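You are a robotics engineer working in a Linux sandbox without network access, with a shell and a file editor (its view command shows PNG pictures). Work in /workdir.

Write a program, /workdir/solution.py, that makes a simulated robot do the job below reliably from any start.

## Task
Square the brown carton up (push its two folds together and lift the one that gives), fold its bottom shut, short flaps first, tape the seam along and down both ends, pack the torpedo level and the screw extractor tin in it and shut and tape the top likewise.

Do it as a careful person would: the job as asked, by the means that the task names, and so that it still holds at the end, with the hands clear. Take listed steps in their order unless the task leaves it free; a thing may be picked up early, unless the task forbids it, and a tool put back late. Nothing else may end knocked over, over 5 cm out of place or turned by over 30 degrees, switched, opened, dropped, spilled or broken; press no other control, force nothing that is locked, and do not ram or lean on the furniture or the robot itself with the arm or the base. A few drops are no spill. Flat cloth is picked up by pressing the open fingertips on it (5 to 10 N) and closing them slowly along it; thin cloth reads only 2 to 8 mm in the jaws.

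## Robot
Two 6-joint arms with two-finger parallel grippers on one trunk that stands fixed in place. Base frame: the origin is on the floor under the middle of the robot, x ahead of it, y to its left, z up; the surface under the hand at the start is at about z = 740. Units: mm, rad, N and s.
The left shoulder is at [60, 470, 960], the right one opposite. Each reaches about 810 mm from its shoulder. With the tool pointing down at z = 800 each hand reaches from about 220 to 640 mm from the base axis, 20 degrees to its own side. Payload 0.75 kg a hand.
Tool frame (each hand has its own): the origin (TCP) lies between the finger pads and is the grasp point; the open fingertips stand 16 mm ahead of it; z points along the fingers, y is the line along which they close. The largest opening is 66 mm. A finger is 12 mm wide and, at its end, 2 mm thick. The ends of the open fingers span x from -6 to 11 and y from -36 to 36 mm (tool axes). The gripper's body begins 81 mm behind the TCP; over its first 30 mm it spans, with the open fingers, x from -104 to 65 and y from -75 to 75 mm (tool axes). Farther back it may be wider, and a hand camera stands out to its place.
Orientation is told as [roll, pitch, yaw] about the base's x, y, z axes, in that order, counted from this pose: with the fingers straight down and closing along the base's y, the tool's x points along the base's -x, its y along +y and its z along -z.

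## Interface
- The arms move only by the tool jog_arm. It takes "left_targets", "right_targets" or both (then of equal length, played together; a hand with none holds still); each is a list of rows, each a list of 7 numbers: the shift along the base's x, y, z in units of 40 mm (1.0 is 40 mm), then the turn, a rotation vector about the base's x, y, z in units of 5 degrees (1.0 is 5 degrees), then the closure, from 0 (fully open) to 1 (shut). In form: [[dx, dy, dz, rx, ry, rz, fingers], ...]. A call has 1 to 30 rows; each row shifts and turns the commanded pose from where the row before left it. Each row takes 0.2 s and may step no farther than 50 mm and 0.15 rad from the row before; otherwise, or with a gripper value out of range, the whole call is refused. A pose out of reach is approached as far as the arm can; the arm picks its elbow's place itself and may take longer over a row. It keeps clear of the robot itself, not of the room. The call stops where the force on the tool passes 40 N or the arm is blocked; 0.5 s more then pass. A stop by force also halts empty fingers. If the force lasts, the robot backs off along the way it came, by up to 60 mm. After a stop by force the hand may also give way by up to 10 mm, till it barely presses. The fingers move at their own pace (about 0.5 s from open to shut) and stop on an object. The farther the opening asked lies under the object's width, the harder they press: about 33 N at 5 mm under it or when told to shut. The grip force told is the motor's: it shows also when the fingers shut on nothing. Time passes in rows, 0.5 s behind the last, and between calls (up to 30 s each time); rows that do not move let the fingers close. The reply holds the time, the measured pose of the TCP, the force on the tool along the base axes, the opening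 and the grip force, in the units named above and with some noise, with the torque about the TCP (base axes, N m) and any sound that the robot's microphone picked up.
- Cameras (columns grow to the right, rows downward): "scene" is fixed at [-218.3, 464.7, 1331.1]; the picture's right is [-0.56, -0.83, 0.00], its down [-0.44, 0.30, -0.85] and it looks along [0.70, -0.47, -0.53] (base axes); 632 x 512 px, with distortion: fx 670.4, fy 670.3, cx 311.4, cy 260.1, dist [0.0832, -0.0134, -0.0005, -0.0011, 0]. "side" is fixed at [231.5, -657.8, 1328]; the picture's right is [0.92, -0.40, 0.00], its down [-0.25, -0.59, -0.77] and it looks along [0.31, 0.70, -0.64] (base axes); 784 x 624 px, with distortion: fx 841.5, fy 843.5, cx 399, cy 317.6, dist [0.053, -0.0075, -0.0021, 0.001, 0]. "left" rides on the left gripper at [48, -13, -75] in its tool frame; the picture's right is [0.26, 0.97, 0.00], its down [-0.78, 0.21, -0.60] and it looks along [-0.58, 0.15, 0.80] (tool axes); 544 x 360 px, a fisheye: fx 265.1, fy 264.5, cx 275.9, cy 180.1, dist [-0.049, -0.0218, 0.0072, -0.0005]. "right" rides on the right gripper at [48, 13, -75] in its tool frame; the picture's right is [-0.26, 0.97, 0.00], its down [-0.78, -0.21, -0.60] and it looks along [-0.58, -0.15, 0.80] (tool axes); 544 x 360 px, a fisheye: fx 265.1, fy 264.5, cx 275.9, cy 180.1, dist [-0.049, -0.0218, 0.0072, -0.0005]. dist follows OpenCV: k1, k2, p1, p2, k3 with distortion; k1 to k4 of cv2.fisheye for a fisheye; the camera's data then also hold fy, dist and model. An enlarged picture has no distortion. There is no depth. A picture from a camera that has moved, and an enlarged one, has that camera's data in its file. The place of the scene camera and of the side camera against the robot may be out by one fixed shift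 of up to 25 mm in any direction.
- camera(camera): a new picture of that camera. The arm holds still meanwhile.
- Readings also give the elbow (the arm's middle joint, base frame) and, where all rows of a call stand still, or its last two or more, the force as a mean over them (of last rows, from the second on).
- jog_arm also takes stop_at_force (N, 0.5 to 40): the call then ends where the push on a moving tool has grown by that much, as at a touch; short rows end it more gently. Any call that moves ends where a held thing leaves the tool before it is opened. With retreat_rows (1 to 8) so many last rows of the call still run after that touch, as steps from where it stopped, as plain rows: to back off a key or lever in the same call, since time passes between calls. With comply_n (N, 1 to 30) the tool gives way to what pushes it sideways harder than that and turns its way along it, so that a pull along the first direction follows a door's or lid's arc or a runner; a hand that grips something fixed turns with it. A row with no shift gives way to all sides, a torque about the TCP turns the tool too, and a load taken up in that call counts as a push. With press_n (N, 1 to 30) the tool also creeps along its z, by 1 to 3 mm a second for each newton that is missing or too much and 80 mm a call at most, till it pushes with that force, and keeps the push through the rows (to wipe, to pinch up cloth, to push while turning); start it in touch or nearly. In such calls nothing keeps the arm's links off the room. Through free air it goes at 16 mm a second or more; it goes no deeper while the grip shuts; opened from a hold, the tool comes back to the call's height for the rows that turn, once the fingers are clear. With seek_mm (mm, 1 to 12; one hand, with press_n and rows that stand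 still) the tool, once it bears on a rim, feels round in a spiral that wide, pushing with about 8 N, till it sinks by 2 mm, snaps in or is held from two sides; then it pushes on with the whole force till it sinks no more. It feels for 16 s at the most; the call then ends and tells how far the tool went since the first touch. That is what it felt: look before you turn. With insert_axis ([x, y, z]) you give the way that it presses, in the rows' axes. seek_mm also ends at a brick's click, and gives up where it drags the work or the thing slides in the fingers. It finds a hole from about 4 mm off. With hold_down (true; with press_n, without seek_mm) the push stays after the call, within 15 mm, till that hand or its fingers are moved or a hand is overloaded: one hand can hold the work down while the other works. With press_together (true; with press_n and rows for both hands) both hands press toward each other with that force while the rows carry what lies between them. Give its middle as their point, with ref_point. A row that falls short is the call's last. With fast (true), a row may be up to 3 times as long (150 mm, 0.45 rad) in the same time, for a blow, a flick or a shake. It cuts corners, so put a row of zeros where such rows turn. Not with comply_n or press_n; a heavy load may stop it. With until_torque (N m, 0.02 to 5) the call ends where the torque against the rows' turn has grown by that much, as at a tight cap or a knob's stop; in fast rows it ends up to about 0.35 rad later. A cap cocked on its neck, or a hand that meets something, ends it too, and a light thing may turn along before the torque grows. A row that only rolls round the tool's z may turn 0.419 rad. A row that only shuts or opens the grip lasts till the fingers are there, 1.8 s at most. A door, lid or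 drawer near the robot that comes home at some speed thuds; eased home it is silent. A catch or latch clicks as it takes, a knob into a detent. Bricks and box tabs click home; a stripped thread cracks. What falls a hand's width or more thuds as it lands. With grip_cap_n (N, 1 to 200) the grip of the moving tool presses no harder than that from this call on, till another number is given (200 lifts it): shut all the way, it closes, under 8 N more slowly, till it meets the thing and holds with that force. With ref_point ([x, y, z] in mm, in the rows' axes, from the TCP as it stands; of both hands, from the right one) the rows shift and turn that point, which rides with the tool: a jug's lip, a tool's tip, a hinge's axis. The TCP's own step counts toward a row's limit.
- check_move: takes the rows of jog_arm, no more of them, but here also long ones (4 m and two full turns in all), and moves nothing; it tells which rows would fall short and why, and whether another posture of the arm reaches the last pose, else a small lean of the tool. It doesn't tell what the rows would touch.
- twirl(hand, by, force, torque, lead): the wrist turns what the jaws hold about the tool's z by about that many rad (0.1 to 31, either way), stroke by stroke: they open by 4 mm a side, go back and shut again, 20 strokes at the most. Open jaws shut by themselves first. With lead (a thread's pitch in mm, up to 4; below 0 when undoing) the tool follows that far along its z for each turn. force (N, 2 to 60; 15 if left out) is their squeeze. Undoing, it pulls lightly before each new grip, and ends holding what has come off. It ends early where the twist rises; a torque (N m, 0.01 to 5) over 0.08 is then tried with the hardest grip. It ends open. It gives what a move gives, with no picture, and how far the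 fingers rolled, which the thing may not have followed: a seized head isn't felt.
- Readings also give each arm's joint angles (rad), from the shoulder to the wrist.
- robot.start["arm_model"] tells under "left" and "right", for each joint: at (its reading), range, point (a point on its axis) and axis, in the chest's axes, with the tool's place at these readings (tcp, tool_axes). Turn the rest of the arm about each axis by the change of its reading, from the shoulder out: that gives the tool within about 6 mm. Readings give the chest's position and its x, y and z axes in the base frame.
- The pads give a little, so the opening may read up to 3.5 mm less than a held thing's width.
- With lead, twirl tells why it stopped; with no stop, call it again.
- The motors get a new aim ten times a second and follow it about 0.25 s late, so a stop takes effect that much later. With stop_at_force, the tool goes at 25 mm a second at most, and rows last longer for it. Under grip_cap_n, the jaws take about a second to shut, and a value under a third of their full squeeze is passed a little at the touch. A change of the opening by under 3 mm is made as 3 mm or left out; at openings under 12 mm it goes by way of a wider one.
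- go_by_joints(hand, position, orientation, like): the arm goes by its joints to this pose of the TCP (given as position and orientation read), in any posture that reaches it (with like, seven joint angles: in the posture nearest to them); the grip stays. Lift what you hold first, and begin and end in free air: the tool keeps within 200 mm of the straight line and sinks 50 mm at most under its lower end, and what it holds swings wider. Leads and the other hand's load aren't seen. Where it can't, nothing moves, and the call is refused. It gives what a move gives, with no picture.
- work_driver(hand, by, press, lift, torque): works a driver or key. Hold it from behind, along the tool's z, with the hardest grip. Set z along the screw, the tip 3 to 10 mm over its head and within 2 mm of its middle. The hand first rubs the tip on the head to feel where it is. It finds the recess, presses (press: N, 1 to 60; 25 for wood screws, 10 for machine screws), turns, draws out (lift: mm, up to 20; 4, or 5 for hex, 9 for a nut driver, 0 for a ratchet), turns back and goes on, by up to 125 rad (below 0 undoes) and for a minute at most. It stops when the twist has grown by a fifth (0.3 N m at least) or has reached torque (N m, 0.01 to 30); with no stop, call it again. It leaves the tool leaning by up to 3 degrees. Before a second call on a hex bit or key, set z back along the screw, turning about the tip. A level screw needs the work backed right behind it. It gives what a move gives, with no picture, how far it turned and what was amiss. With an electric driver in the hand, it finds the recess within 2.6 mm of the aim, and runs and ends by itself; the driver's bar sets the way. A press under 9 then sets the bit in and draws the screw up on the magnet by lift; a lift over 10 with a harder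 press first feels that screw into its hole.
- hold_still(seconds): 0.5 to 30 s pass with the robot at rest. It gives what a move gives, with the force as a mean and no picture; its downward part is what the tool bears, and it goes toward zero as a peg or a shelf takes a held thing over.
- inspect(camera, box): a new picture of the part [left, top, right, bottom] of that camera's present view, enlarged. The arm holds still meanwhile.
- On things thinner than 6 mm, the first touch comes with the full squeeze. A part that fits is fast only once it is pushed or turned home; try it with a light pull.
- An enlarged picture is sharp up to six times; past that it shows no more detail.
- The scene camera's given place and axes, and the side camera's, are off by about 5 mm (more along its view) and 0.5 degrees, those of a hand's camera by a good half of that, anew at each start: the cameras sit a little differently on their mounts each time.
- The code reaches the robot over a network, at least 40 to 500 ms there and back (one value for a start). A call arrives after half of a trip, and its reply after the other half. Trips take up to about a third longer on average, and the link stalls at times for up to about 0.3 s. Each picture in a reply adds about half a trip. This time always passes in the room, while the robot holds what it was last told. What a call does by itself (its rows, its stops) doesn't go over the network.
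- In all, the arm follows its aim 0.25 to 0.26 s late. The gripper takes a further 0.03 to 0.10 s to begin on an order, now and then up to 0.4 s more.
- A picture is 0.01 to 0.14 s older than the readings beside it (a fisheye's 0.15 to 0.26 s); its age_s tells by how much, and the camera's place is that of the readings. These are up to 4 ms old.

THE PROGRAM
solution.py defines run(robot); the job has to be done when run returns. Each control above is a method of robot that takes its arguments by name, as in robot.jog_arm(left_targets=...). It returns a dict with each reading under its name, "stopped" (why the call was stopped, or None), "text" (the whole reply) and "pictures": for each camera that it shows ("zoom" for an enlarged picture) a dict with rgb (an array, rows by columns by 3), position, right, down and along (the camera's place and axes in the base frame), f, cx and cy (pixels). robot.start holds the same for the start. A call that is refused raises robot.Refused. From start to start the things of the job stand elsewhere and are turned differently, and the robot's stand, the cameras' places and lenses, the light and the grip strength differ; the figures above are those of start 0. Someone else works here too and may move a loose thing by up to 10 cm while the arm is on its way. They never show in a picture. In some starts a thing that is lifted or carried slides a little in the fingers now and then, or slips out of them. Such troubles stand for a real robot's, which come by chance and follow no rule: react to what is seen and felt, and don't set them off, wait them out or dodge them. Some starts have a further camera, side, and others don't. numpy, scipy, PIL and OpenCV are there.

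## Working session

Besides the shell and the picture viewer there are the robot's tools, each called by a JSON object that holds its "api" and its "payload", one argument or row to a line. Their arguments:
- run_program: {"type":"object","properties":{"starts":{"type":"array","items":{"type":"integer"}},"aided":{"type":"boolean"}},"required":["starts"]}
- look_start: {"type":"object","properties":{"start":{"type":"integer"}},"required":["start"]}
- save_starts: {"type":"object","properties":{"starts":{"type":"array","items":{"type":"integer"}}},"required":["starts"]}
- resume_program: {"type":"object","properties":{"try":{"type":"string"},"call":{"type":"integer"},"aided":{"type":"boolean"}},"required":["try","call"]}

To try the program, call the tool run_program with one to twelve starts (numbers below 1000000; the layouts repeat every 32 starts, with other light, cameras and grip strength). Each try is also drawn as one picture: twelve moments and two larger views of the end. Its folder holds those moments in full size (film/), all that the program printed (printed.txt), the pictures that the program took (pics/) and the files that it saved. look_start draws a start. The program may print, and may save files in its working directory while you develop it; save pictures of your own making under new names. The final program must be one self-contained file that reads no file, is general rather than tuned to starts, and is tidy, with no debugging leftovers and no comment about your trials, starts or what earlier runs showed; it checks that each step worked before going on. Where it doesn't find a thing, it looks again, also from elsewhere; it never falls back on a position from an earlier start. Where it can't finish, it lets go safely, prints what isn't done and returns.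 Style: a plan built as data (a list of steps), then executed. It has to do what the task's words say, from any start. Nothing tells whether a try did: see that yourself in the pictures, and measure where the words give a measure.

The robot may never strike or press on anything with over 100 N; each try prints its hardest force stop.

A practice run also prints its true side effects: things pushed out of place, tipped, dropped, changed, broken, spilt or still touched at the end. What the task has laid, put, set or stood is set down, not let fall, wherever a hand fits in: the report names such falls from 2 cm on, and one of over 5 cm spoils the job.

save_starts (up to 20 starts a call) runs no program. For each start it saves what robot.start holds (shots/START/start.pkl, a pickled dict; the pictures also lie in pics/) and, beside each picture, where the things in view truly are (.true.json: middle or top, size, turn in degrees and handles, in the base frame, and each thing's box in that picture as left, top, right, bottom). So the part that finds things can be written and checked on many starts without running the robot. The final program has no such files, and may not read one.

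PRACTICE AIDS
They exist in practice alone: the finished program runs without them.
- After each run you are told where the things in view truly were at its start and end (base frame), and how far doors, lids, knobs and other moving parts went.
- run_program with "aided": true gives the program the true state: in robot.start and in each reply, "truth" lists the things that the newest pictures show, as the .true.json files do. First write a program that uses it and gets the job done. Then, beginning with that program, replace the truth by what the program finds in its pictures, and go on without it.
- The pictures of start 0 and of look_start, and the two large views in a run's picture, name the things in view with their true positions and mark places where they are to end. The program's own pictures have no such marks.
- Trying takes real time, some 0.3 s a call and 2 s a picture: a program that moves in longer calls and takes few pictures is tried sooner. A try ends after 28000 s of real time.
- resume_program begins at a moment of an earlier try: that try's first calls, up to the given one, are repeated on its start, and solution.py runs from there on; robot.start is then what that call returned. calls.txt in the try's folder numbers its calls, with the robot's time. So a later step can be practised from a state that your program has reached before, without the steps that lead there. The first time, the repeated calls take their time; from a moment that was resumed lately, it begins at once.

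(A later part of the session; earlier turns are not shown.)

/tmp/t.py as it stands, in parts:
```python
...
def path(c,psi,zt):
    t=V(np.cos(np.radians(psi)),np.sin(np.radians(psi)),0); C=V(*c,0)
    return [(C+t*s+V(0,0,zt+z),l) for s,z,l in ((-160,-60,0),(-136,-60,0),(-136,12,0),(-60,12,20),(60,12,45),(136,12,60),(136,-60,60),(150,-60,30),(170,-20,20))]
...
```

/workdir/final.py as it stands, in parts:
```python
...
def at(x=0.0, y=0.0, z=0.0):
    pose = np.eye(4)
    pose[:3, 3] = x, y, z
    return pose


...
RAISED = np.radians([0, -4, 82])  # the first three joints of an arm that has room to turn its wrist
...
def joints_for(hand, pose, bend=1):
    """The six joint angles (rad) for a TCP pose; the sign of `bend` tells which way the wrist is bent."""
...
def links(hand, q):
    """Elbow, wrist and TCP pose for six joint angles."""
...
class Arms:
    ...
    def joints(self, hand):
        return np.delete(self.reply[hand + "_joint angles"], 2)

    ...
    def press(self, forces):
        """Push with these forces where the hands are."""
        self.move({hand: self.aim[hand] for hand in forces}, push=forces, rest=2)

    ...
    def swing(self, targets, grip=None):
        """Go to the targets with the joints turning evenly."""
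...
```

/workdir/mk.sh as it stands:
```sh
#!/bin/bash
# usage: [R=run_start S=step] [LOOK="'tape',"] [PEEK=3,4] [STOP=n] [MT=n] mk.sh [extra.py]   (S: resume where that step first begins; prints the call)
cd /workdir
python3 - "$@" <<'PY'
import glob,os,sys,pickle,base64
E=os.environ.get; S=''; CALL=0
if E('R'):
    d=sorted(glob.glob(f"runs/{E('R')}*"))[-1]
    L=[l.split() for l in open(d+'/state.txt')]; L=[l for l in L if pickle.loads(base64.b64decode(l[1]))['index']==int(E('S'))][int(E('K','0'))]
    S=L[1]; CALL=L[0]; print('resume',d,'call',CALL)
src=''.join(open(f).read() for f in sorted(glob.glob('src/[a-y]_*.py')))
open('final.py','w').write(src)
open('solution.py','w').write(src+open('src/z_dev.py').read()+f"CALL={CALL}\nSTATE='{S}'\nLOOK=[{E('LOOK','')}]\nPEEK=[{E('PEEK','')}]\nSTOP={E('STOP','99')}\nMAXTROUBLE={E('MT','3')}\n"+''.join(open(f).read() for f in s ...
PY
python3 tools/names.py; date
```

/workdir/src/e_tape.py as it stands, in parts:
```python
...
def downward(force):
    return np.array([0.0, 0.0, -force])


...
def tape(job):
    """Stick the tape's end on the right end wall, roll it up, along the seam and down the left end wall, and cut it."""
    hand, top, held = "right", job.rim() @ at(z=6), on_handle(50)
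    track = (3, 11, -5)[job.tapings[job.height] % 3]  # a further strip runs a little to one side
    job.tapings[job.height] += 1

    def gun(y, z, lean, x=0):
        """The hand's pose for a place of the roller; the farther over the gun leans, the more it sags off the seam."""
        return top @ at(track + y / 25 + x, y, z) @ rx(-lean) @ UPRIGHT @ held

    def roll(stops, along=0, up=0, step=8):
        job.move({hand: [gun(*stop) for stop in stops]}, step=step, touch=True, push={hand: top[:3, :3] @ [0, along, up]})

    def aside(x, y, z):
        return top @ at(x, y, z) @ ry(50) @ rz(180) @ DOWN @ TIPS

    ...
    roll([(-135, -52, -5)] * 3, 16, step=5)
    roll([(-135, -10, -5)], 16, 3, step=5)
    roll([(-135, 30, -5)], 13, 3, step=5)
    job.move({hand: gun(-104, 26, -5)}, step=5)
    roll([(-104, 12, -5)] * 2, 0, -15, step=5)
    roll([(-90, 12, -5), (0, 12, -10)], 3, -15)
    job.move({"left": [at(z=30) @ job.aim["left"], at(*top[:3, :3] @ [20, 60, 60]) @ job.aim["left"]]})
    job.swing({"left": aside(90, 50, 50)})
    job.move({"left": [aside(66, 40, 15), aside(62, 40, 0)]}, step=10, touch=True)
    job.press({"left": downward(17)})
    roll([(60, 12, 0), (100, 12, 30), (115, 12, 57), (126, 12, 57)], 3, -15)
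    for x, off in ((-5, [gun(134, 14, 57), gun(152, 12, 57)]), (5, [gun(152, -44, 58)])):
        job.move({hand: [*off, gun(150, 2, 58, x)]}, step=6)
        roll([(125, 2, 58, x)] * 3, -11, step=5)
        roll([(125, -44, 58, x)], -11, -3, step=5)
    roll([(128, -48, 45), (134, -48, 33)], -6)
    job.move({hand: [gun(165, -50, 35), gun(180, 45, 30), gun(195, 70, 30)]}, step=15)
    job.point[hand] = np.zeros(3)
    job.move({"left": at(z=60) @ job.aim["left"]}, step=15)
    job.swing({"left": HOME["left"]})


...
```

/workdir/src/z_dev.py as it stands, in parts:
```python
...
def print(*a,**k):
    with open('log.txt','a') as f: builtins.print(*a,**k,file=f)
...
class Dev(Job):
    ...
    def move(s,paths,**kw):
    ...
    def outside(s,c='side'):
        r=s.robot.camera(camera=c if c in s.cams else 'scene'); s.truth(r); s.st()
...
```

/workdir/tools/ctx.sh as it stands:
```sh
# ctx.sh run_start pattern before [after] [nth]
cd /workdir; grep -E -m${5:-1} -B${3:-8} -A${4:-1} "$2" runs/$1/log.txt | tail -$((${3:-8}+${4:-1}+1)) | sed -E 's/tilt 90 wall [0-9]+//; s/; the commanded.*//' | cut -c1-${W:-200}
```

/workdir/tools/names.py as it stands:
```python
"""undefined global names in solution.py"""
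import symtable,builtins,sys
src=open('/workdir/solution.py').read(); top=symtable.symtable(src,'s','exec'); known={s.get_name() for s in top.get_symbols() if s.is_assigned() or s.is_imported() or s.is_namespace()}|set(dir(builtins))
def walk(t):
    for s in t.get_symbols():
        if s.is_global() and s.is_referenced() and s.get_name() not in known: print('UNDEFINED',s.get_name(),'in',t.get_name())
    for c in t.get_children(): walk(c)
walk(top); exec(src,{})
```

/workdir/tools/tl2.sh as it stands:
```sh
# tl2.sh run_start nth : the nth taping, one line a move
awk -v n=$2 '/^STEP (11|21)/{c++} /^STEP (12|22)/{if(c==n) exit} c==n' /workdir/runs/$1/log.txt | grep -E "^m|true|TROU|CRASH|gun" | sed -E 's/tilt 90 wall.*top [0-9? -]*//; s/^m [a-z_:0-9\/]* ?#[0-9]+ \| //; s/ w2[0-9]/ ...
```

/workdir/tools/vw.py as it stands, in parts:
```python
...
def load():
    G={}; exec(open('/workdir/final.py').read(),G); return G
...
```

```bash
cd /workdir && N=40 tools/tl2.sh 077_start23 1; N=40 tools/tl2.sh 073_start14 1
```

```text
r(600 -398 1321) e(21 -1 -8) F(3 0 -10)  (386 -100) 69 inhand (5 -1 -3)(0 1 -1) roller (-74 -387 511) lean 146 side -40 steer 49
r(449 -388 1165) e(-10 0 9)(-1 5 1) F(10 0 -2)  (386 -100) 69 inhand (6 -1 4)(-4 1 0) roller (-268 -93 56) lean -11 side -11 steer 17
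r(549 -163 1158) e(-1 2 -4) F(-14 -7 -10)  (386 -100) 69 inhand (7 -2 0)(1 1 -1) roller (-2 -159 34) lean 5 side 1 steer 1
  gun (-4 0 -4 51) 0.75/57 -> inhand (4 0 1)(0 1 0)  (386 -100) 69 inhand (7 -2 0)(1 1 -1) roller (-2 -159 34) lean 5 side 1 steer 1
r(574 -174 1061) e(-3 -3 -3) F(-6 -1 -3) WARN {'right beyond': 3}  (386 -100) 69 inhand (8 -1 -1)(2 1 0) roller (-6 -153 -58) lean -5 side -0 steer 3
r(568 -165 1060) e(0 2 -4) F(20 7 0)  (386 -100) 69 inhand (7 -2 -1)(1 1 -1) roller (-1 -142 -58) lean -6 side -0 steer 1
r(541 -148 1051) e(-13 14 -13)(-1 1 3) F(30 7 0)  (385 -100) 69 inhand (11 25 8)(-4 -1 7) roller (-8 -137 -73) lean 2 side -3 steer -7
r(538 -144 1114) e(-16 17 8)(1 0 4) F(-17 -13 -14) heard: rip  (385 -100) 69 inhand (11 25 8)(-5 -1 7) roller (2 -137 -11) lean 3 side -1 steer -8
r(529 -142 1145) e(-25 19 -1)(1 2 3) F(0 -1 -11) heard: rip WARN {'right beyond': 13}  (385 -100) 69 inhand (10 1 3)(0 0 0) roller (4 -96 26) lean -7 side 0 steer -3
r(531 -147 1137) e(5 2 -5) F(28 13 9)  (385 -100) 69 inhand (9 2 3)(0 0 0) roller (-1 -104 17) lean -5 side -1 steer 0
r(522 -151 1128) e(-4 -1 0) F(14 6 15) heard: rip  (385 -100) 69 inhand (6 -11 2)(0 1 -4) roller (-3 -84 12) lean -9 side -0 steer 1
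r(437 -113 1118) e(-7 1 -5) F(14 7 13) heard: rip, rip  (385 -100) 69 inhand (4 -17 8)(-3 0 -5) roller (-8 31 12) lean -16 side -1 steer -3
r(118 9 1060) e(-18 0 -12)(-3 0 3) F(4 -13 -6)  (389 -86) 69 inhand (6 -3 4)(0 0 0) roller (-15 143 0) lean 58 side -3 steer -2
r(101 12 1074) e(-9 -2 15)(-1 -2 3) F(0 0 1)  (389 -86) 69 inhand (6 -4 4)(0 1 0) roller (-13 156 18) lean 60 side -1 steer -3
r(152 -1 1061) e(20 -5 2)(-2 -3 -2) F(-4 15 -1)  (389 -86) 69 inhand (6 -3 4)(0 0 0) roller (-20 100 10) lean 62 side -1 steer 3
r(154 -3 1022) e(22 -7 9)(-4 -5 -1) F(0 2 11)  (389 -86) 69 inhand (9 36 25)(-12 -5 11) roller (-40 74 13) lean 75 side -15 steer 2
r(113 27 1053) e(1 3 -6) F(0 3 -12)  (390 -84) 69 inhand (5 -11 25)(0 -5 -3) roller (-24 157 -12) lean 56 side -3 steer 6
r(147 7 1059) e(11 -7 0) F(-8 18 -5)  (390 -84) 69 inhand (-1 -34 29)(6 -8 -9) roller (-38 139 -24) lean 48 side -0 steer 13
r(148 2 1014) e(12 -12 1) F(-6 2 1)  (390 -84) 69 inhand (-2 -36 31)(7 -9 -10) roller (-46 140 -71) lean 47 side -0 steer 15
r(198 -17 1062) e(9 -6 4) F(-3 3 -9) heard: snap  (390 -84) 69 inhand (-2 -35 34)(7 -10 -10) roller (-46 157 -57) lean 23 side -6 steer 13
r(140 10 1188) e(-1 1 8) F(1 -15 -13)  (390 -84) 69 inhand (4 -26 18)(3 -4 -7) roller (-21 224 65) lean 22 side -2 steer 6
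  ? inhand (5 -26 18)(3 -4 -7) roller (-4 222 65) lean 22 side -2 steer 6
r(599 -400 1325) e(21 -1 -10) F(0 0 -11)  (382 -105) 65 inhand (2 -6 -12)(1 3 -1) roller (-49 -401 514) lean 149 side -41 steer 48
r(463 -394 1167) e(-10 0 7)(-1 6 1) F(6 -1 -6)  (382 -105) 65 inhand (5 0 -10)(-2 4 -1) roller (-237 -142 51) lean -7 side -7 steer 20
r(545 -176 1160) e(-1 2 -2) F(-21 -10 -16)  (382 -105) 65 inhand (4 -3 -12)(1 4 0) roller (14 -159 38) lean 5 side 4 steer 1
  gun (-1 0 2 54) 0.76/58 -> inhand (1 0 -17)(0 4 0)  (382 -105) 65 inhand (4 -3 -12)(1 4 0) roller (14 -159 38) lean 5 side 4 steer 1
r(567 -196 1062) e(-2 -4 1) F(3 1 2)  (382 -105) 65 inhand (5 -4 -13)(0 4 -1) roller (-8 -155 -55) lean -5 side -0 steer 1
r(561 -186 1055) e(1 2 -6) F(22 8 3)  (382 -105) 65 inhand (4 -4 -13)(-1 5 -1) roller (-2 -143 -60) lean -6 side 0 steer -1
r(538 -170 1050) e(-9 11 -10)(-1 1 3) F(30 6 -2)  (382 -105) 65 inhand (8 17 -13)(2 4 6) roller (-1 -136 -71) lean 0 side -1 steer -1
r(536 -167 1110) e(-11 14 7)(0 -1 3) F(-15 -15 -17) heard: rip  (382 -105) 65 inhand (9 18 -12)(1 4 6) roller (4 -137 -12) lean 2 side -0 steer -2
r(525 -159 1155) e(-22 22 12)(2 1 3) F(-14 -7 -16) heard: rip WARN {'right beyond': 4}  (382 -105) 65 inhand (6 -1 -9)(0 3 0) roller (6 -99 39) lean -6 side -0 steer -2
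r(524 -165 1135) e(5 3 -4) F(28 12 10)  (382 -105) 65 inhand (7 -1 -8)(0 3 0) roller (-4 -104 18) lean -5 side -2 steer 0
r(517 -172 1126) e(-2 -4 1) F(16 6 18) heard: rip  (382 -105) 65 inhand (4 -10 -12)(0 4 -3) roller (-5 -90 12) lean -9 side -0 steer 2
r(430 -129 1116) e(-9 1 -4) F(14 6 15) heard: rip, rip  (382 -105) 65 inhand (2 -16 -12)(-1 4 -4) roller (-7 29 11) lean -16 side -1 steer 0
r(123 8 1054) e(-17 1 -15)(-3 0 3) F(6 -15 -7)  (383 -101) 65 inhand (0 -5 -10)(0 5 0) roller (-14 142 -4) lean 58 side -3 steer -3
r(108 18 1081) e(-8 -1 12)(-1 -2 3) F(6 -16 -8)  (383 -101) 65 inhand (0 -4 -10)(0 5 0) roller (-6 159 25) lean 59 side -0 steer -3
r(118 16 1053) e(2 -2 2) F(-1 2 0)  (383 -101) 65 inhand (1 -4 -9)(0 5 0) roller (-12 148 -4) lean 59 side -0 steer 0
r(144 8 1043) e(14 -5 -8)(0 0 -3) F(-10 16 -5)  (383 -101) 65 inhand (-3 -23 -9)(-2 5 -6) roller (-15 135 -28) lean 52 side -1 steer 2
r(144 3 990) e(14 -10 -7)(0 1 -4) F(-10 6 3)  (383 -101) 65 inhand (-2 -24 -8)(-1 5 -6) roller (-22 136 -85) lean 51 side -1 steer 3
r(116 18 996) e(0 -1 -1) F(4 -15 -4)  (383 -101) 65 inhand (-3 -24 -7)(-2 4 -6) roller (-12 167 -77) lean 52 side -1 steer -1
r(114 24 1044) e(-2 5 -8) F(0 1 -12)  (383 -101) 65 inhand (-3 -23 -8)(-2 5 -6) roller (-8 169 -28) lean 52 side -2 steer -2
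r(153 0 1050) e(24 -12 -1)(0 0 -5) F(-14 22 -5)  (393 -106) 67 inhand (-2 -23 -10)(-2 5 -6) roller (-16 136 -22) lean 52 side -1 steer 6
r(153 -7 997) e(24 -19 0)(0 0 -5) F(-13 7 3)  (395 -106) 68 inhand (-2 -25 -8)(-2 5 -6) roller (-23 138 -78) lean 51 side -1 steer 7
r(118 14 1006) e(2 -5 9) F(5 -15 -4)  (395 -106) 68 inhand (-3 -23 -10)(-2 5 -6) roller (-4 177 -67) lean 52 side 0 steer 1
r(200 -20 1044) e(12 -5 -4)(-2 -1 -3) F(-5 17 -1)  (395 -106) 68 inhand (-2 -25 -8)(-3 5 -6) roller (-9 156 -68) lean 28 side -2 steer 3
r(142 12 1175) e(-1 6 -2) F(3 -18 -16) heard: snap  (395 -106) 68 inhand (-1 -21 -8)(-2 4 -5) roller (3 232 59) lean 25 side -1 steer 2
```

```bash
cd /workdir && W=230 tools/ctx.sh 077_start3 'TROUBLE.*(40|force)' 5 22 2 | cut -c1-230; echo; W=230 tools/ctx.sh 077_start27 'TROUBLE' 10 3 1; echo; grep -A12 -m1 "^STEP 12" runs/077_start26/log.txt | cut -c1-200
```

```text
m tape:30 #203 | l(390 9 995) e(2 2 6) F(-17 13 -4) w66
   true (388 -105) 64 z876  bottom 90 90 90 90 top 0 0 2 1 | inhand (1 -11 30)(-2 -8 -4) roller (-6 27 12) lean -16 side -0 steer -1 #204
m tape:31 #205 | l(383 -22 947) e(-2 1 8) F(5 -2 10) w66
   true (388 -105) 64 z876  bottom 90 ? 90 90 top 0 0 2 0 | inhand (0 -11 29)(-2 -8 -4) roller (-6 27 12) lean -16 side -0 steer -1 #206
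m tape:32 #207 | l(379 -26 947) e(-5 -3 7)(-3 1 0) F(-3 2 0) w66 TEXT stopped in row 3 (left hand): the force on the tool passed its limit at 40 N (the readings are from after the 
TROUBLE stopped in row 3 (left hand): the force on the tool passed its limit at 40 N (the readings are from after the stop); the
   true (388 -105) 63 z876  bottom 90 ? 90 90 top 0 0 2 1 | inhand (1 -12 24)(0 -7 -4) roller (-1 28 12) lean -16 side -0 steer 1 #208
Trouble in the step 'tape the bottom': stopped in row 3 (left hand): the force on the tool passed its limit at 40 N (the readings are from after the stop)
m let_go:10 #209 | l(392 -5 972) e(2 0 -8) F(-2 1 -7) w66 | r(433 -144 1167) e(3 5 15) F(1 2 -13) w22
m let_go:14 #210 | l(393 -6 1019) e(1 -1 -1) F(-2 0 -7) w66
m let_go:14 #211 | r(433 -147 1284) e(1 -3 7) F(-15 -9 -21) w22 TEXT heard: snap
m let_go:19 #212 | l(379 329 1055) e(-1 -1 15) F(13 -8 3) w66
m let_go:17/put_back:4 #213 | r(447 -372 1166) e(-2 -4 2) F(16 0 4) w22
m let_go:17/put_back:4 #214 | r(581 -390 1324) e(3 6 -6)(-3 3 -1) F(-12 -1 -12) w22
m let_go:17/put_back:4 #215 | r(508 -584 913) e(38 11 70)(-4 -9 3) F(2 0 2) w0 TEXT heard: thud TEXT stopped in row 15 (right hand): the held thing left the tool
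m let_go:19 #216 | r(588 -396 1322) e(10 1 -8) F(0 -1 -6) w0
m let_go:19 #217 | r(442 -472 1139) e(-6 -2 5)(2 3 1) F(8 -1 0) w0
m let_go:19 #218 | r(378 -330 1042) e(-2 0 2) F(2 0 7) w0
STEP 8 turn the carton to tape its bottom t=409/607
m swivel:2/stands_at:1 #219 | l(273 -48 1020) e(-3 3 -11) F(-5 20 -6) w66 | r(468 -180 1014) e(-9 -6 -6) F(-6 -5 0) w66 WARN {'right beyond': 15}
  see swivel:2/stands_at:1 (389 -107 62 -3 89 91 91 83) share 0.74 [0.72 0.76] n 140
   true (388 -105) 63 z876  bottom 90 90 90 90 top 0 ? 2 1 #221
m stands_at:1 #222 | l(282 -49 1022) e(4 -1 -9) F(6 -24 6) w66 | r(466 -181 1006) e(-14 -6 -16) F(28 15 8) w66 WARN {'right beyond': 15}
  see stands_at:1 (389 -107 62 -3 89 92 91 83) share 0.71 [0.71 0.7 ] n 141
   true (388 -105) 63 z876  bottom 90 90 90 90 top 0 ? 2 1 #224
STEP 9 fold the bottom's long flaps t=415/616
m long_flaps:13 #225 | l(229 19 1054) e(-1 -4 9)(1 3 0) F(2 -15 3) w66 | r(477 -288 1067) e(3 -2 3)(2 3 -1) F(21 5 4) w66
  see long_flaps:13 (389 -105 64 -3 90 93 91 86) share 0.79 [0.75 0.82] n 167

   true (385 -101) 64 z876  bottom 90 90 90 90 top 0 0 0 3 | inhand (7 -18 -5)(0 3 -2) roller (-9 207 59) lean 28 side -2 steer 1 #225
m tape:41 #226 | l(378 -22 990) e(-2 0 -10) F(-2 1 -7) w66
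   true (385 -101) 65 z876  bottom 90 90 90 90 top 0 0 0 2 | inhand (6 -17 -6)(0 3 -2) roller (-6 207 60) lean 28 side -2 steer 2 #227
m tape:42 #228 | l(383 328 1055) e(3 -2 15) F(14 -7 4) w66
   true ? z876  bottom 90 90 90 90 top 0 ? ? 2 | inhand (7 -17 -5)(0 2 -2) roller (-2 209 60) lean 28 side -2 steer 2 #229
   true ? z876  bottom 90 90 90 90 top 0 ? ? 2 | inhand (7 -17 -5)(0 2 -2) roller (-2 209 60) lean 28 side -2 steer 2 #230
STEP 12 lay the tape gun down and check the bottom's tape t=369/586
m lay_gun_down:1/put_back:4 #231 | r(448 -604 1184) e(8 -5 4) F(16 1 6) w22
m lay_gun_down:1/put_back:4 #232 | r(585 -392 1311) e(7 5 -19)(-2 6 0) F(7 0 -4) w22
m lay_gun_down:1/put_back:4 #233 | r(483 -590 899) e(13 5 56)(-3 -7 1) F(-2 2 1) w0 TEXT heard: thud TEXT stopped in row 15 (right hand): the held thing left the tool
TROUBLE stopped in row 15 (right hand): the held thing left the tool
   true (385 -101) 65 z876  bottom 90 ? ? 90 top ? 0 0 2 #234
Trouble in the step 'lay the tape gun down and check the bottom's tape': stopped in row 15 (right hand): the held thing left the tool
m let_go:10 #235 | l(381 327 1099) e(0 -2 -2) F(-11 6 -8) w66 | r(463 -592 931) e(0 0 -5) F(8 -2 -6) w66

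STEP 12 lay the tape gun down and check the bottom's tape t=384/593
m lay_gun_down:1/put_back:4 #220 | r(523 -609 1238) e(11 -5 -1) F(7 1 -2) w22
m lay_gun_down:1/put_back:4 #221 | r(583 -393 1318) e(5 4 -12)(-2 5 0) F(2 0 -8) w22
m lay_gun_down:1/put_back:4 #222 | r(450 -598 860) e(-20 -3 17) F(2 -1 1) w22
m lay_gun_down:1/put_back:5 #223 | r(470 -593 794) e(0 2 1) F(-9 3 2) w22
m lay_gun_down:1/put_back:6 #224 | r(471 -596 768) e(1 -1 3) F(-7 5 6) w22
m lay_gun_down:1/put_back:7/release:4 #225 | r(472 -597 768) e(2 -2 3) F(-7 6 4) w62
m lay_gun_down:1/put_back:8 #226 | r(471 -594 842) e(1 1 -1) F(0 1 -6) w65
  find e gun (666 -589) 12 w22 ['0.86/75', '0.51/33'] err (1 0) 0.5 tilt 0
m taped:3 #228 | r(588 -399 1327) e(10 -2 -4) F(1 -1 -5) w65
m taped:3 #230 | r(404 -456 1134) e(-5 0 6) F(7 0 2) w65
m taped:3 #231 | r(497 -210 995) e(0 2 -4) F(-17 -10 -7) w65
m taped:4 #232 | l(252 -42 1012) e(-1 0 -7) F(-7 22 -8) w66
```

```bash
cd /workdir && python3 - <<'E'
import sys; sys.path.insert(0,'tools'); from sub import sub
sub('e_tape.py','''        """The hand's pose for a place of the roller; the farther over the gun leans, the more it sags off the seam."""
        return top @ at(track + y / 25 + x, y, z)''','''        """The hand's pose for a place of the roller; the farther over the gun leans, the more it sags off the seam."""
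        return top @ at(track + max(0, lean) / 5 + x, y, z)''')
sub('e_tape.py','''    job.move({"left": [aside(66, 40, 15), aside(62, 40, 0)]}, step=10, touch=True)
    job.press({"left": downward(17)})''','''    job.move({"left": [aside(66, 40, 18), aside(62, 40, 6)]}, step=8, touch=True)
    job.press({"left": downward(15)})''')
sub('e_tape.py','''    for x, off in ((-5, [gun(134, 14, 57), gun(152, 12, 57)]), (5, [gun(152, -44, 58)])):
        job.move({hand: [*off, gun(150, 2, 58, x)]}, step=6)
        roll([(125, 2, 58, x)] * 3, -11, step=5)
        roll([(125, -44, 58, x)], -11, -3, step=5)
    roll([(128, -48, 45), (134, -48, 33)], -6)
''','''    job.move({hand: [gun(134, 14, 57), gun(152, 12, 57)]}, step=5)
    job.move({hand: gun(150, -4, 58)}, step=6)
    roll([(135, -4, 58, 2)] * 3, -11, step=5)
    roll([(135, -46, 58, 9)], -11, -3, step=5)
    roll([(135, -50, 45, 9), (137, -50, 33, 9)], -7)
''')
sub('e_tape.py','track = (3, 11, -5)','track = (2, 10, -6)')
E
cat > /tmp/x.py <<'E'
def put_back(job, hand):
    thing, taken_at = job.load[hand]
    target=at(z=75)@taken_at
    wrists = [joints_for(hand, pose, job.joints(hand)[4])[3:] for pose in (job.aim[hand], target)]
    for wrist in wrists:
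        job.swing({hand: links(hand, np.r_[RAISED, wrist])[2]})
        job.outside(); print(job.T.get('tape gun'))
    q0,q1=[joints_for(hand,p,job.joints(hand)[4]) for p in (job.aim[hand],target)]
    for part in (0.4,0.6,0.7,0.78,0.85,0.92,1):
        try: job.swing({hand: links(hand,q0+(q1-q0)*part)[2]})
        finally:
            job.outside(); g=job.T.get('tape gun'); print(part,g and (g['centre'],g['tilt'],g['yaw']))
    raise Halt
E
R=077_start27 S=12 ./mk.sh /tmp/x.py
```

```text
resume runs/077_start27 call 230
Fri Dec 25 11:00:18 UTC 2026
```

{"api": "resume_program", "payload": {
  "try": "077_start27",
  "call": 230,
  "aided": true
}}

```text
start 27: the program ran to its end; ended at 393 s after 15 calls; force stops 0; side effects: none; picture: runs/078_start27/film.png
truly, at the start (base frame, mm): brown carton middle [420.0, -65.0, 742.0], turned -90.0 degrees; torpedo level middle [617.0, 55.0, 759.0], turned 100.0 degrees; brown carton inside top [375.0, -65.0, 828.0], turned -90.0 degrees; screw extractor tin middle [599.0, 206.0, 755.0], turned 18.0 degrees; brown carton left bottom flap middle [330.0, -30.0, 749.0], turned to 0.0 degrees (shut 90.0, open 0.0); brown carton front bottom flap middle [326.0, -65.0, 742.0], turned to 0.0 degrees (shut 90.0, open 0.0); brown carton left wall middle [420.0, -30.0, 749.0], turned to 2.0 degrees (shut 90.0, open 0.0); brown carton back bottom flap middle [326.0, -235.0, 752.0], turned to 0.0 degrees (shut 90.0, open 0.0); brown carton right bottom flap middle [330.0, -270.0, 745.0], turned to -0.0 degrees (shut 90.0, open 0.0); brown carton back wall middle [420.0, -235.0, 752.0], turned to 178.0 degrees (shut 90.0, open 0.0); brown carton left top flap middle [510.0, -30.0, 749.0], turned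 to 0.0 degrees (shut 90.0, open 0.0); brown carton right wall middle [420.0, -270.0, 745.0], turned to 2.0 degrees (shut 90.0, open 0.0); brown carton front top flap middle [514.0, -65.0, 742.0], turned to 0.0 degrees (shut 90.0, open 0.0); brown carton back top flap middle [514.0, -235.0, 752.0], turned to 0.0 degrees (shut 90.0, open 0.0); brown carton right top flap middle [510.0, -270.0, 745.0], turned to -0.0 degrees (shut 90.0, open 0.0)
truly, at the end (base frame, mm): brown carton middle [348.0, -180.0, 876.0], turned -25.0 degrees; torpedo level middle [338.0, 337.0, 759.0], turned -180.0 degrees; brown carton inside top [385.0, -102.0, 921.0], turned -25.0 degrees; screw extractor tin middle [540.0, 340.0, 755.0], turned 1.0 degrees; red tape gun middle [537.0, -595.0, 767.0], turned 90.0 degrees; brown carton back wall middle [419.0, -21.0, 876.0], turned to 88.8 degrees (shut 90.0, open 0.0); brown carton back bottom flap middle [401.0, -60.0, 927.0], turned to 90.3 degrees (shut 90.0, open 0.0); brown carton left bottom flap middle [313.0, -66.0, 923.0], turned to 90.0 degrees (shut 90.0, open 0.0)
truly, parts that move: brown carton left bottom flap turns from 90 (shut) to 0 (open) degrees: 0 at the start, 0 to 123.9 on the way, 90 at the end; brown carton front bottom flap turns from 90 (shut) to 0 (open) degrees: 0 at the start, 0 to 90.4 on the way, 90.3 at the end; brown carton left wall turns from 90 (shut) to 0 (open) degrees: 2 at the start, 2 to 135 on the way, 91.2 at the end; brown carton back bottom flap turns from 90 (shut) to 0 (open) degrees: 0 at the start, 0 to 90.4 on the way, 90.3 at the end; brown carton right bottom flap turns from 90 (shut) to 0 (open) degrees: -0 at the start, -0 to 162.4 on the way, 90.3 at the end; brown carton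 back wall turns from 90 (shut) to 0 (open) degrees: 178 at the start, 45 to 178 on the way, 88.8 at the end; brown carton left top flap turns from 90 (shut) to 0 (open) degrees: 0 at the start, 0 to 0 on the way, 0 at the end; brown carton right wall turns from 90 (shut) to 0 (open) degrees: 2 at the start, 2 to 135 on the way, 91.2 at the end
```

```bash
cd /workdir && cut -c1-220 runs/078_start27/log.txt; cat runs/078_start27/printed.txt; ls runs/078_start27/pics runs/078_start27/film
```

```text
STEP 12 lay the tape gun down and check the bottom's tape t=370/0
m lay_gun_down:1/put_back:5 #231 | r(447 -604 1185) e(8 -6 4) F(16 2 5) w22
   true ? z876 tilt 90 wall 91 bottom 90 ? ? 90 top ? ? ? 2 | inhand (7 -12 -8)(-1 3 -3) roller (-487 -242 71) lean -9 side -6 steer 82 #232
{'name': 'red tape gun', 'centre': [423.0, -635.0, 1147.0], 'size': [307.0, 125.0, 58.0], 'yaw': -131.0, 'tilt': 84, 'foot_top_z': [981.0, 1313.0], 'handles': [[461.0, -586.0, 1219.0]]}
m lay_gun_down:1/put_back:5 #233 | r(586 -392 1310) e(8 4 -19)(-2 6 0) F(8 0 -5) w22
   true ? z876 tilt 90 wall 91 bottom 90 ? ? 90 top ? ? ? 2 | inhand (6 -4 -11)(0 3 -1) roller (-30 -392 485) lean 141 side -46 steer 44 #234
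{'name': 'red tape gun', 'centre': [614.0, -346.0, 1325.0], 'size': [307.0, 125.0, 58.0], 'yaw': 43.0, 'tilt': 44, 'foot_top_z': [1204.0, 1445.0], 'handles': [[558.0, -416.0, 1294.0]]}
m lay_gun_down:1/put_back:9 #235 | r(595 -499 1117) e(-12 -4 13) F(1 0 3) w22
   true (385 -101) 65 z876 tilt 90 wall 91 bottom 90 90 ? 90 top ? ? ? 2 | inhand (7 -2 -14)(0 4 0) roller (-140 -501 233) lean 105 side -66 steer 23 #236
0.4 ([636.0, -459.0, 1120.0], 24, 27.0)
m lay_gun_down:1/put_back:9 #237 | r(574 -540 1008) e(-7 2 1) F(2 -1 2) w22
   true (385 -101) 65 z876 tilt 90 wall 91 bottom 90 90 ? 90 top ? ? ? 2 | inhand (7 -1 -14)(0 4 0) roller (-197 -516 85) lean 89 side -76 steer 10 #238
0.6 ([618.0, -503.0, 1003.0], 14, 21.0)
m lay_gun_down:1/put_back:9 #239 | r(560 -558 963) e(0 2 2) F(2 0 2) w22
   true (385 -101) 65 z876 tilt 90 wall 91 bottom 90 90 ? 90 top ? 0 ? 2 | inhand (7 -4 -14)(0 4 -1) roller (-229 -517 25) lean 84 side -78 steer 4 #240
0.7 ([605.0, -524.0, 956.0], 12, 19.0)
m lay_gun_down:1/put_back:9 #241 | r(539 -574 934) e(0 -1 7) F(0 1 0) w0 TEXT heard: thud TEXT stopped in row 3 (right hand): the held thing left the tool; the commanded pose is now the measured one
   true (385 -101) 65 z876 tilt 90 wall 91 bottom 90 90 ? 90 top ? 0 ? 2 #242
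0.78 ([537.0, -595.0, 767.0], 176, 90.0)
TROUBLE stopped in row 3 (right hand): the held thing left the tool; the commanded pose is now the measured one
   true (385 -101) 65 z876 tilt 90 wall 91 bottom 90 90 ? 90 top ? 0 ? 2 #243
Trouble in the step 'lay the tape gun down and check the bottom's tape': stopped in row 3 (right hand): the held thing left the tool; the commanded pose is now the measured one
m let_go:10 #244 | l(382 329 1099) e(2 1 -2) F(-12 6 -9) w66 | r(518 -580 966) e(0 -2 -4) F(12 -4 -5) w66
m let_go:14 #245 | r(522 -580 1021) e(3 0 1) F(1 1 -8) w66
CRASH ~~^^^^^^^^^^^^^^^^^^^^^^^^^^^^^^^^^^^^^^^^^^^^^^^^^^^^^^^^^^^^^^^^
  File "solution.py", line 223, in jog
    require(not stopped, stopped)
    ~~~~~~~^^^^^^^^^^^^^^^^^^^^^^
  File "solution.py", line 163, in require
    raise Trouble(trouble)
<run_path>.Trouble: stopped in row 3 (right hand): the held thing left the tool; the commanded pose is now the measured one

During handling of the above exception, another exception occurred:

Traceback (most recent call last):
  File "solution.py", line 1559, in run
    try: execute(JOB,JOB.index)
         ~~~~~~~^^^^^^^^^^^^^^^
  File "solution.py", line 1410, in execute
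    let_go(job)
    ~~~~~~^^^^^
  File "solution.py", line 1356, in let_go
    put_back(job, hand)
    ~~~~~~~~^^^^^^^^^^^
  File "solution.py", line 1570, in put_back
    thing, taken_at = job.load[hand]
    ^^^^^^^^^^^^^^^
TypeError: cannot unpack non-iterable NoneType object

END t=393/37 troubles 1
runs/078_start27/film:
00_0s.png
01_26s.png
02_46s.png
03_69s.png
04_91s.png
05_110s.png
06_138s.png
07_168s.png
08_216s.png
09_274s.png
10_325s.png
11_393s.png

runs/078_start27/pics:
269_side.json
269_side.png
271_side.json
271_side.png
274_side.json
274_side.png
276_side.json
276_side.png
278_side.json
278_side.png
280_side.json
280_side.png
282_side.json
282_side.png
283_side.json
283_side.png
```

```bash
cd /workdir && cat src/b_sight.py
```

```text
# ---------------------------------------------------------------- seeing


class View:
    """One picture of a hand's fisheye camera, with the camera's pose (columns: right, down, along, position)."""

    def __init__(self, picture, hand, joints):
        self.hand, self.joints = hand, joints
        self.rgb = np.asarray(picture["rgb"], np.float32)
        self.pose = np.eye(4)
        self.pose[:3] = np.column_stack([picture[key] for key in ("right", "down", "along", "position")])
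        self.pose[:3, :3] = Rotation.from_matrix(self.pose[:3, :3]).as_matrix()
        self.mount = inv(links(hand, joints)[2]) @ self.pose
        self.focal = np.array([picture["f"], picture["fy"]])
        self.centre = np.array([picture["cx"], picture["cy"]])
        self.dist = np.asarray(picture["dist"], float)
        smooth = cv2.GaussianBlur(self.rgb, (0, 0), 2)
        bright = smooth.min(axis=2)
        plain = (bright > 0.6 * np.percentile(bright, 95)) & (np.ptp(smooth, axis=2) < 0.3 * bright) & (smooth.max(axis=2) < 250)
        white = np.median(smooth[plain], axis=0) if plain.sum() > 500 else np.full(3, 170.0)
        self.rgb = self.rgb / white.astype(np.float32)
        smooth = cv2.GaussianBlur(self.rgb, (0, 0), 1)
        black = (smooth.max(axis=2) < 0.2) & (np.ptp(smooth, axis=2) < 0.07)
        black = cv2.morphologyEx(black.astype(np.uint8), cv2.MORPH_OPEN, np.ones((7, 7), np.uint8))
        self.hidden = cv2.dilate(black, np.ones((7, 7), np.uint8)).astype(np.float32)

    def corrected(self, errors):
        """Where the camera truly was, given the errors of the joints' readings and of its mount."""
        return nudged(links(self.hand, self.joints + np.radians(errors[:6]))[2] @ self.mount, errors[6:])

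    def pixels(self, points, pose=None):
        pose = self.pose if pose is None else pose
        local = (np.asarray(points, float) - place(pose)) @ pose[:3, :3]
        radius = np.hypot(local[..., :1], local[..., 1:2]) + 1e-9
        angle = np.minimum(np.arctan2(radius, local[..., 2:]), 1.5)
        return local[..., :2] / radius * angle * np.polyval([*self.dist[::-1], 1], angle ** 2) * self.focal + self.centre

    def rays(self, pixels):
        """Directions, in the camera's axes, in which the camera sees these pixels."""
        flat = (np.asarray(pixels, float) - self.centre) / self.focal
        angle = radius = np.linalg.norm(flat, axis=-1, keepdims=True) + 1e-9
        for _ in range(8):
            angle = radius / np.polyval([*self.dist[::-1], 1], angle ** 2)
        return np.concatenate([flat / radius * np.sin(angle), np.cos(angle)], axis=-1)

    def sample(self, image, pixels, outside=np.nan):
        values = map_coordinates(image, [pixels[..., 1].ravel(), pixels[..., 0].ravel()], order=1, cval=outside)
        return values.reshape(pixels.shape[:-1])

    def tint(self, colour):
        """A mix of the colours that is zero on everything grey."""
        mix = cv2.GaussianBlur(self.rgb @ np.asarray(colour.mix, np.float32), (0, 0), 0.7)
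        return colour.most * np.tanh(mix / colour.most)

    def mask(self, colour):
        """1 where the picture has this colour (a range of hues, least saturation), -1 where not, 0 on the robot."""
        hue, saturation, value = cv2.split(cv2.cvtColor(cv2.GaussianBlur(self.rgb, (0, 0), 0.8), cv2.COLOR_RGB2HSV))
        has = (np.abs(wrap(hue - colour.hue)) < colour.within) & (saturation > colour.saturation) & (value > 0.12)
        return np.where(has, 1.0, self.hidden - 1).astype(np.float32)


Colour = namedtuple("Colour", "hue within saturation mix most")
BROWN = Colour(31, 11, 0.3, (1, 0, -1), 1.0)
YELLOW = Colour(48, 9, 0.55, (-0.6, 1.6, -1), 0.25)
BLUE = Colour(222, 25, 0.35, (-1, 0, 1), 0.2)
RED = Colour(0, 13, 0.5, (1, 0, -1), 0.5)
ORANGE = Colour(28, 12, 0.7, (0.3, 0.7, -1), 0.4)
FINGER_CORNER = np.array([9.7, 0.0, 15.8])
CELL = 4.0  # of the map of the table
MAP = np.stack(np.meshgrid(np.arange(100, 860, CELL), np.arange(-860, 640, CELL), indexing="ij"), axis=-1)


def search(views, colour, size, height, yaws):
    """Where on the table a rectangle of this colour, size and height matches best: x, y, yaw and a score up to 1."""
    points = np.dstack([MAP, np.full(MAP.shape[:2], TABLE + height)])
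    votes = np.array([view.sample(view.mask(colour), view.pixels(points), 0.0) for view in views])
    votes = (votes.sum(axis=0) / np.maximum(np.abs(votes).sum(axis=0), 1)).astype(np.float32)
    span = np.arange(-(norm(size) / 2 + 24) // CELL, (norm(size) / 2 + 24) // CELL + 2) * CELL
    grid, best = np.stack(np.meshgrid(span, span, indexing="ij"), axis=-1), (0.0, 0.0, 0.0, -1.0)
    for yaw in yaws:
        beyond = (np.abs(grid @ rz(yaw)[:2, :2]) - np.array(size) / 2).max(axis=2)
        inside, around = beyond < 0, (beyond > 0) & (beyond < 24)
        scores = cv2.filter2D(votes, -1, (inside / inside.sum() - around / around.sum()) / 2, borderType=cv2.BORDER_CONSTANT)
        if scores.max() > best[3]:
            best = (*MAP[np.unravel_index(scores.argmax(), scores.shape)], yaw, float(scores.max()))
    return best


def mount_error(views):
    """How far a hand's camera sits from its told place, by the corners of the open fingertips in its pictures."""
    view, bright, rays = views[0], np.percentile([view.rgb.max(axis=2) for view in views], 70, axis=0), []
    for side in (-1, 1):
        origin = (view.pixels(FINGER_CORNER + [0, 33 * side, 0], view.mount) - 25).astype(int)
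        patch = cv2.getRectSubPix(bright.astype(np.float32), (50, 50), tuple(origin + 24.5))
        patch = cv2.resize(patch, None, fx=6, fy=6, interpolation=cv2.INTER_CUBIC)
        regions = cv2.connectedComponents((patch < 0.5 * np.percentile(patch, 75) + 0.05).astype(np.uint8))[1]
        finger = np.argwhere(regions == np.bincount(regions[regions > 0], minlength=2).argmax())[:, ::-1] / 6 - 5 / 12 + origin
        rays.append(view.mount[:3, :3] @ view.rays(finger[np.argmax(finger @ [-0.35 * side, -1])]))
    ranges = np.linalg.lstsq(np.column_stack([-rays[0], rays[1]]), [0, 66, 0], rcond=None)[0]
    error = (FINGER_CORNER - place(view.mount) - ranges @ rays / 2) @ view.mount[:3, :3]
    return error if norm(error) < 14 else np.zeros(3)


def pierced(eye, points, faces, short=0.0):
    """Whether the rays from the eye through the points meet a face; `short`: only that far in front of the point."""
    rays = points - eye
    normal = np.cross(faces[:, 2] - faces[:, 0], faces[:, 3] - faces[:, 1])
    depth = np.einsum("fk,fk->f", faces[:, 0] - eye, normal) / (rays @ normal.T + 1e-9)
    fans = np.cross(faces - eye, np.roll(faces, -1, axis=1) - eye)
    inside = (np.einsum("nk,fsk->nfs", rays, fans) <= 0).all(axis=2) & (depth > 0)
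    if short:
        inside &= depth < 1 - short / np.linalg.norm(rays, axis=1, keepdims=True)
    return inside.any(axis=1)


class Outline:
    """Points on the edges that a view shows of a shape (an array of four-cornered faces, turning left from outside)."""

    def __init__(self, view, faces, spacing=8.0):
        eye = place(view.pose)
        normal = np.cross(faces[:, 2] - faces[:, 0], faces[:, 3] - faces[:, 1])
        normal /= np.linalg.norm(normal, axis=1, keepdims=True)
        toward = eye - faces.mean(axis=1)
        front = np.einsum("fk,fk->f", toward, normal) > 0.03 * np.linalg.norm(toward, axis=1)
        sides = np.roll(faces, -1, axis=1) - faces
        counts = np.round(np.linalg.norm(sides, axis=2) / spacing).astype(int) * front[:, None]
        self.face, self.side = np.divmod(np.repeat(np.arange(counts.size), counts.ravel()), 4)
        self.part = np.concatenate([(np.arange(n) + 0.5) / max(n, 1) for n in counts.ravel()])[:, None]
        points, along = self.points(faces), sides[self.face, self.side]
        along /= np.linalg.norm(along, axis=1, keepdims=True)
        outward = np.cross(along, eye - points)
        outward *= np.linalg.norm(eye - points, axis=1, keepdims=True) / np.linalg.norm(outward, axis=1, keepdims=True) / view.focal[0]
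        pixels = view.pixels(points)
        run = view.pixels(points + along) - pixels
        self.across = np.column_stack([-run[:, 1], run[:, 0]]) / (np.linalg.norm(run, axis=1, keepdims=True) + 1e-9)
        self.free = ~(pierced(eye, points + 3 * outward, faces[front]) | pierced(eye, points + 6 * outward, faces[front]))
        keep = ~pierced(eye, points, faces[front], short=2.0) & (view.sample(view.hidden, pixels, 1.0) < 0.5)
        for name in ("face", "side", "part", "across", "free"):
            setattr(self, name, getattr(self, name)[keep])

    def points(self, faces):
        return faces[self.face, self.side] * (1 - self.part) + faces[self.face, (self.side + 1) % 4] * self.part


def find_edges(view, tint, pixels, across, free, reach):
    """For each point, how far along `across` the picture has its edge, and how clear that edge is (0 to 1)."""
    steps = np.arange(-reach - 1.5, reach + 2, 0.5)
    lines = pixels[:, None] + steps[:, None] * across[:, None]
    along = across[:, None, ::-1] * [1.5, -1.5]
    values = sum(view.sample(tint, lines + side * along) for side in (-1, 0, 1)) / 3
    values[view.sample(view.hidden, lines, 1.0) > 0.5] = np.nan
    drop = np.nan_to_num(values[:, :-4] - values[:, 4:])
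    drop = np.where(free[:, None], drop, np.abs(drop))
    steps = steps[2:-2]
    peaks = (drop[:, 1:-1] >= drop[:, :-2]) & (drop[:, 1:-1] >= drop[:, 2:]) & (drop[:, :-2] != 0) & (drop[:, 2:] != 0)
    best = 1 + np.argmax(peaks * drop[:, 1:-1] * np.exp(-(steps[1:-1] / (1.5 * reach)) ** 2), axis=1)
    rows = np.arange(len(best))
    before, top, after = (drop[rows, best + k] for k in (-1, 0, 1))
    offset = steps[best] + np.clip(0.25 * (after - before) / np.maximum(2 * top - before - after, 1e-6), -0.25, 0.25)
    return offset, np.clip((top - 0.02) / 0.05, 0, 1) * peaks[rows, best - 1]


def nudged(pose, change):
    """The pose shifted (mm) and turned (degrees) along its own axes."""
    return pose @ at(*change[:3]) @ turn(np.radians(change[3:]))


# `share` is the part of the outline that agrees with the pictures, `shares` the same by view, `count` its number of points.
Fit = namedtuple("Fit", "values share shares count")


def fit(views, shape, guess, spread, colour, cameras=None, loose=(1, 1, 1, 0.25, 0.25, 0.25), reaches=(20, 14, 9, 6, 4, 3, 3), inner=0.0):
    """Fit shape(values) to the edges in the views.

    `spread` tells how far each value may lie from the guess and `loose` the same for the six numbers of each
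    camera's pose. cameras(values) gives these poses if they depend on the values. `inner` is the weight of the
    edges that lie within the outline."""
    size = len(guess)
    prior = np.concatenate([guess, np.zeros(6 * len(views))])
    stiff = 1 / np.concatenate([spread, np.tile(loose, len(views))]) ** 2
    state, given = prior.copy(), [view.pose for view in views]
    cameras = cameras or (lambda values: given)
    tints = [view.tint(colour) for view in views]
    views = [copy(view) for view in views]
    for reach in reaches:
        faces, poses = shape(state[:size]), cameras(state[:size])
        others = [(shape(state[:size] + nudge), cameras(state[:size] + nudge)) for nudge in 0.01 * np.eye(size)]
        slopes, offsets, weights, frees = [], [], [], []
        for i, view in enumerate(views):
            own = slice(size + 6 * i, size + 6 * i + 6)
            view.pose = nudged(poses[i], state[own])
            outline = Outline(view, faces)
            points = outline.points(faces)
            pixels = view.pixels(points)
            play = inv(poses[i]) @ view.pose
            moved = [view.pixels(outline.points(other), other_poses[i] @ play) for other, other_poses in others]
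            moved += [view.pixels(points, nudged(poses[i], state[own] + nudge)) for nudge in 0.01 * np.eye(6)]
            slope = np.zeros((len(points), len(state)))
            slope[:, np.r_[:size, own]] = np.einsum("pnk,nk->np", np.array(moved) - pixels, outline.across) / 0.01
            offset, clear = find_edges(view, tints[i], pixels, outline.across, outline.free, reach)
            slopes.append(slope), offsets.append(offset), frees.append(outline.free)
            weights.append(clear * np.where(outline.free, 1.0, inner))
        slope, offset, weight, free = (np.concatenate(part) for part in (slopes, offsets, weights, frees))
        change = np.zeros(len(state))
        for scale in (reach, reach / 2, reach / 4, reach / 4):
            trust = weight / (1 + ((offset - slope @ change) / scale) ** 2) ** 2 / 4
            sureness = slope.T @ (slope * trust[:, None]) + np.diag(stiff)
            change = np.linalg.solve(sureness, slope.T @ (trust * offset) + stiff * (prior - state))
        state += change
    agree = np.split((np.abs(offset - slope @ change) < 1.5) & (weight > 0.3) & free, np.cumsum([len(f) for f in frees])[:-1])
    shares = np.array([part.sum() / max(f.sum(), 1) for part, f in zip(agree, frees)])
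    count = sum(part.sum() for part in agree)
    return Fit(state[:size], count / max(free.sum(), 1), shares, int(count))


def merit(found):
    return found.share * np.sqrt(found.count)


# ---------------------------------------------------------------- shapes

CARD = 3.7  # thickness
LENGTH, WIDTH, FLAP = 240.0, 170.0, 87.0
HINGE_LONG, HINGE_SHORT = 50.5, 46.8  # from the middle of the walls
LYING, ON_FLAPS, ON_BOTTOM = 0.0, 183.0, 100.0  # how the carton stands, by the height of its upper short flaps' hinges
FLAT = 88.0  # skew of the flat carton
UP, SHORT_DOWN, SHUT = (0, 0, 0, 0), (0, 90, 0, 74), (90, 90, 90, 90)  # angles of the near, right, far and left flap


def sheet(corner, along, up):
    """The two faces of a piece of card."""
    face = corner + np.array([0 * up, along, along + up, up])
    half = np.cross(along, up) / norm(along) / norm(up) * CARD / 2
    return [face + half, (face - half)[::-1]]


def carton_shape(pose, skew, upper, lower):
    """The carton about its middle, the walls along z."""
    end, side, up = WIDTH * np.array([cosd(skew), -sind(skew), 0]), np.array([0, LENGTH, 0]), np.array([0, 0, 1.0])
    corners = np.array([side, 0 * side, end, end + side]) - (end + side) / 2
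    faces = []
    for i in range(4):
        run = corners[(i + 1) % 4] - corners[i]
        along = run / norm(run)
        out = np.cross(along, up)
        corner, hinge, slot = corners[i] + out * CARD / 2, (HINGE_LONG, HINGE_SHORT)[i % 2], (0.0, 2.5)[i % 2]
        faces += sheet(corner - along * CARD / 2 - up * hinge, run + along * CARD, 2 * hinge * up)
        for sign, angle in ((1, upper[i]), (-1, lower[i])):
            faces += sheet(corner + along * slot + sign * hinge * up, run - 2 * along * slot, FLAP * (sign * up * cosd(angle) - out * sind(angle)))
    return carry(pose, faces)


def placed_carton(height, x, y, yaw, skew, *flaps):
    """The carton on the table: upright about x and y, or lying with the middle of its front wall there."""
    spot = at(x, y, TABLE) @ rz(yaw)
    if height == LYING:
        return carton_shape(spot @ at(0, -WIDTH / 2 * sind(skew), CARD + WIDTH / 2 * cosd(skew)) @ ry(-90), skew, UP, UP)
    return carton_shape(spot @ at(z=height - HINGE_SHORT), skew, flaps, SHUT if height == ON_BOTTOM else UP)


def prism(ring, low, high):
    """The faces of an upright prism over a convex ring of an even number of corners."""
    floor, roof = (np.column_stack([ring, np.full(len(ring), z)]) for z in (low, high))
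    faces = [[floor[i - 1], floor[i], roof[i], roof[i - 1]] for i in range(len(ring))]
    for i in range(len(ring) // 2 - 1):
        corners = [i, i + 1, -i - 2, -i - 1]
        faces += [roof[corners], floor[corners[::-1]]]
    return np.array(faces)


def oblong(length, width, cut=0.0):
    corners = np.array([[1, 1], [-1, 1], [-1, -1], [1, -1]]) * [length / 2, width / 2]
    if not cut:
        return corners
    return np.array([corner + cut * (other - corner) / norm(other - corner)
                     for i, corner in enumerate(corners) for other in (corners[i - 1], corners[i - 3])])


def disc(radius):
    return radius * np.column_stack([cosd(np.arange(0, 360, 22.5)), sind(np.arange(0, 360, 22.5))])


# `mark` is the length, width and height of the patch of colour by which a thing is first found.
Thing = namedtuple("Thing", "name hand colour mark length forms")
# One way in which a thing can lie: its shape, its width between the fingers and its frame as seen from the mark.
Form = namedtuple("Form", "shape width origin")
Sighting = namedtuple("Sighting", "pose form")
TRAPEZOID = prism([[79.5, -18.5], [79.5, -5.5], [50, 18.5], [-50, 18.5], [-79.5, -5.5], [-79.5, -18.5]], -11, 11)
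LEVEL = Thing("torpedo level", "left", YELLOW, (150, 30, 20), 159,
              [Form(carry(at(z=18.5) @ rx(90), TRAPEZOID), 22, at()), Form(carry(at(z=11), TRAPEZOID), 37, at()),
               Form(carry(at(z=11), TRAPEZOID), 37, rz(180))])
TIN = Thing("screw extractor tin", "left", BLUE, (110, 56, 20), 110, [Form(prism(oblong(110, 52, 4), 0, 30), 52, at())])
# The gun's frame lies in its roller: x points from the handle to the roller, y to the side with the roll, z along the roller.
ROLLER, ROLL = disc(12), disc(54.5) + [-104, 59.3]
GUN_SHAPE = np.concatenate([prism(oblong(129, 22) + [-229.5, 32], -14, 14), prism(ROLL, -24, 24)])
TAPE_SHAPE = prism(np.where(((ROLLER - ROLL) * disc(1)).sum(axis=1, keepdims=True) > 0, ROLLER, ROLL), -24, 24)
GUN = Thing("tape gun", "right", RED, (130, 30, 35), 295,
            [Form(carry(at(z=29), GUN_SHAPE), 22, rz(angle) @ at(229.5, -32)) for angle in (0, 180)])


def refine(views, thing, rough):
    """A sighting fitted to the views, and that fit."""
    def pose(values):
        return rough.pose @ at(*values[:2]) @ rz(values[2])

    found = fit(views, lambda values: carry(pose(values), rough.form.shape), np.zeros(3), [20, 20, 10], thing.colour)
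    return Sighting(pose(found.values), rough.form), found


def find(views, thing):
    """Where and how a thing lies on the table, or None if the views don't show it."""
    x, y, yaw, score = search(views, thing.colour, thing.mark[:2], thing.mark[2], range(-90, 90, 6))
    best, most = None, 0
    for form in thing.forms if score > 0.25 else ():
        sighting, found = refine(views, thing, Sighting(at(x, y, TABLE) @ rz(yaw) @ form.origin, form))
        worth = found.count * np.sqrt(found.share) * (1.1 if form is thing.forms[0] else 1)
        if found.share > 0.4 and found.count > 15 and worth > most:
            best, most = sighting, worth
    return best


def rummage(views, shape, guess):
    """The guess (x, y, yaw and more) moved to where the most corners of the shape look brown."""
    corners = shape([0, 0, 0, *guess[3:]]).reshape(-1, 3)
    corners += 0.08 * (corners.mean(axis=0) - corners)
    spots = np.array(list(product(np.arange(-135, 136, 15) + guess[0], np.arange(-135, 136, 15) + guess[1], [0])))
    yaws, masks = np.arange(-48, 49, 8) + guess[2], [view.mask(BROWN) for view in views]
    scores = np.array([sum(view.sample(mask, view.pixels(carry(rz(yaw), corners) + spots[:, None]), 0.0).sum(axis=1)
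                           for view, mask in zip(views, masks)) for yaw in yaws])
    turned, spot = np.unravel_index(scores.argmax(), scores.shape)
    return [*spots[spot, :2], yaws[turned], *guess[3:]]
```

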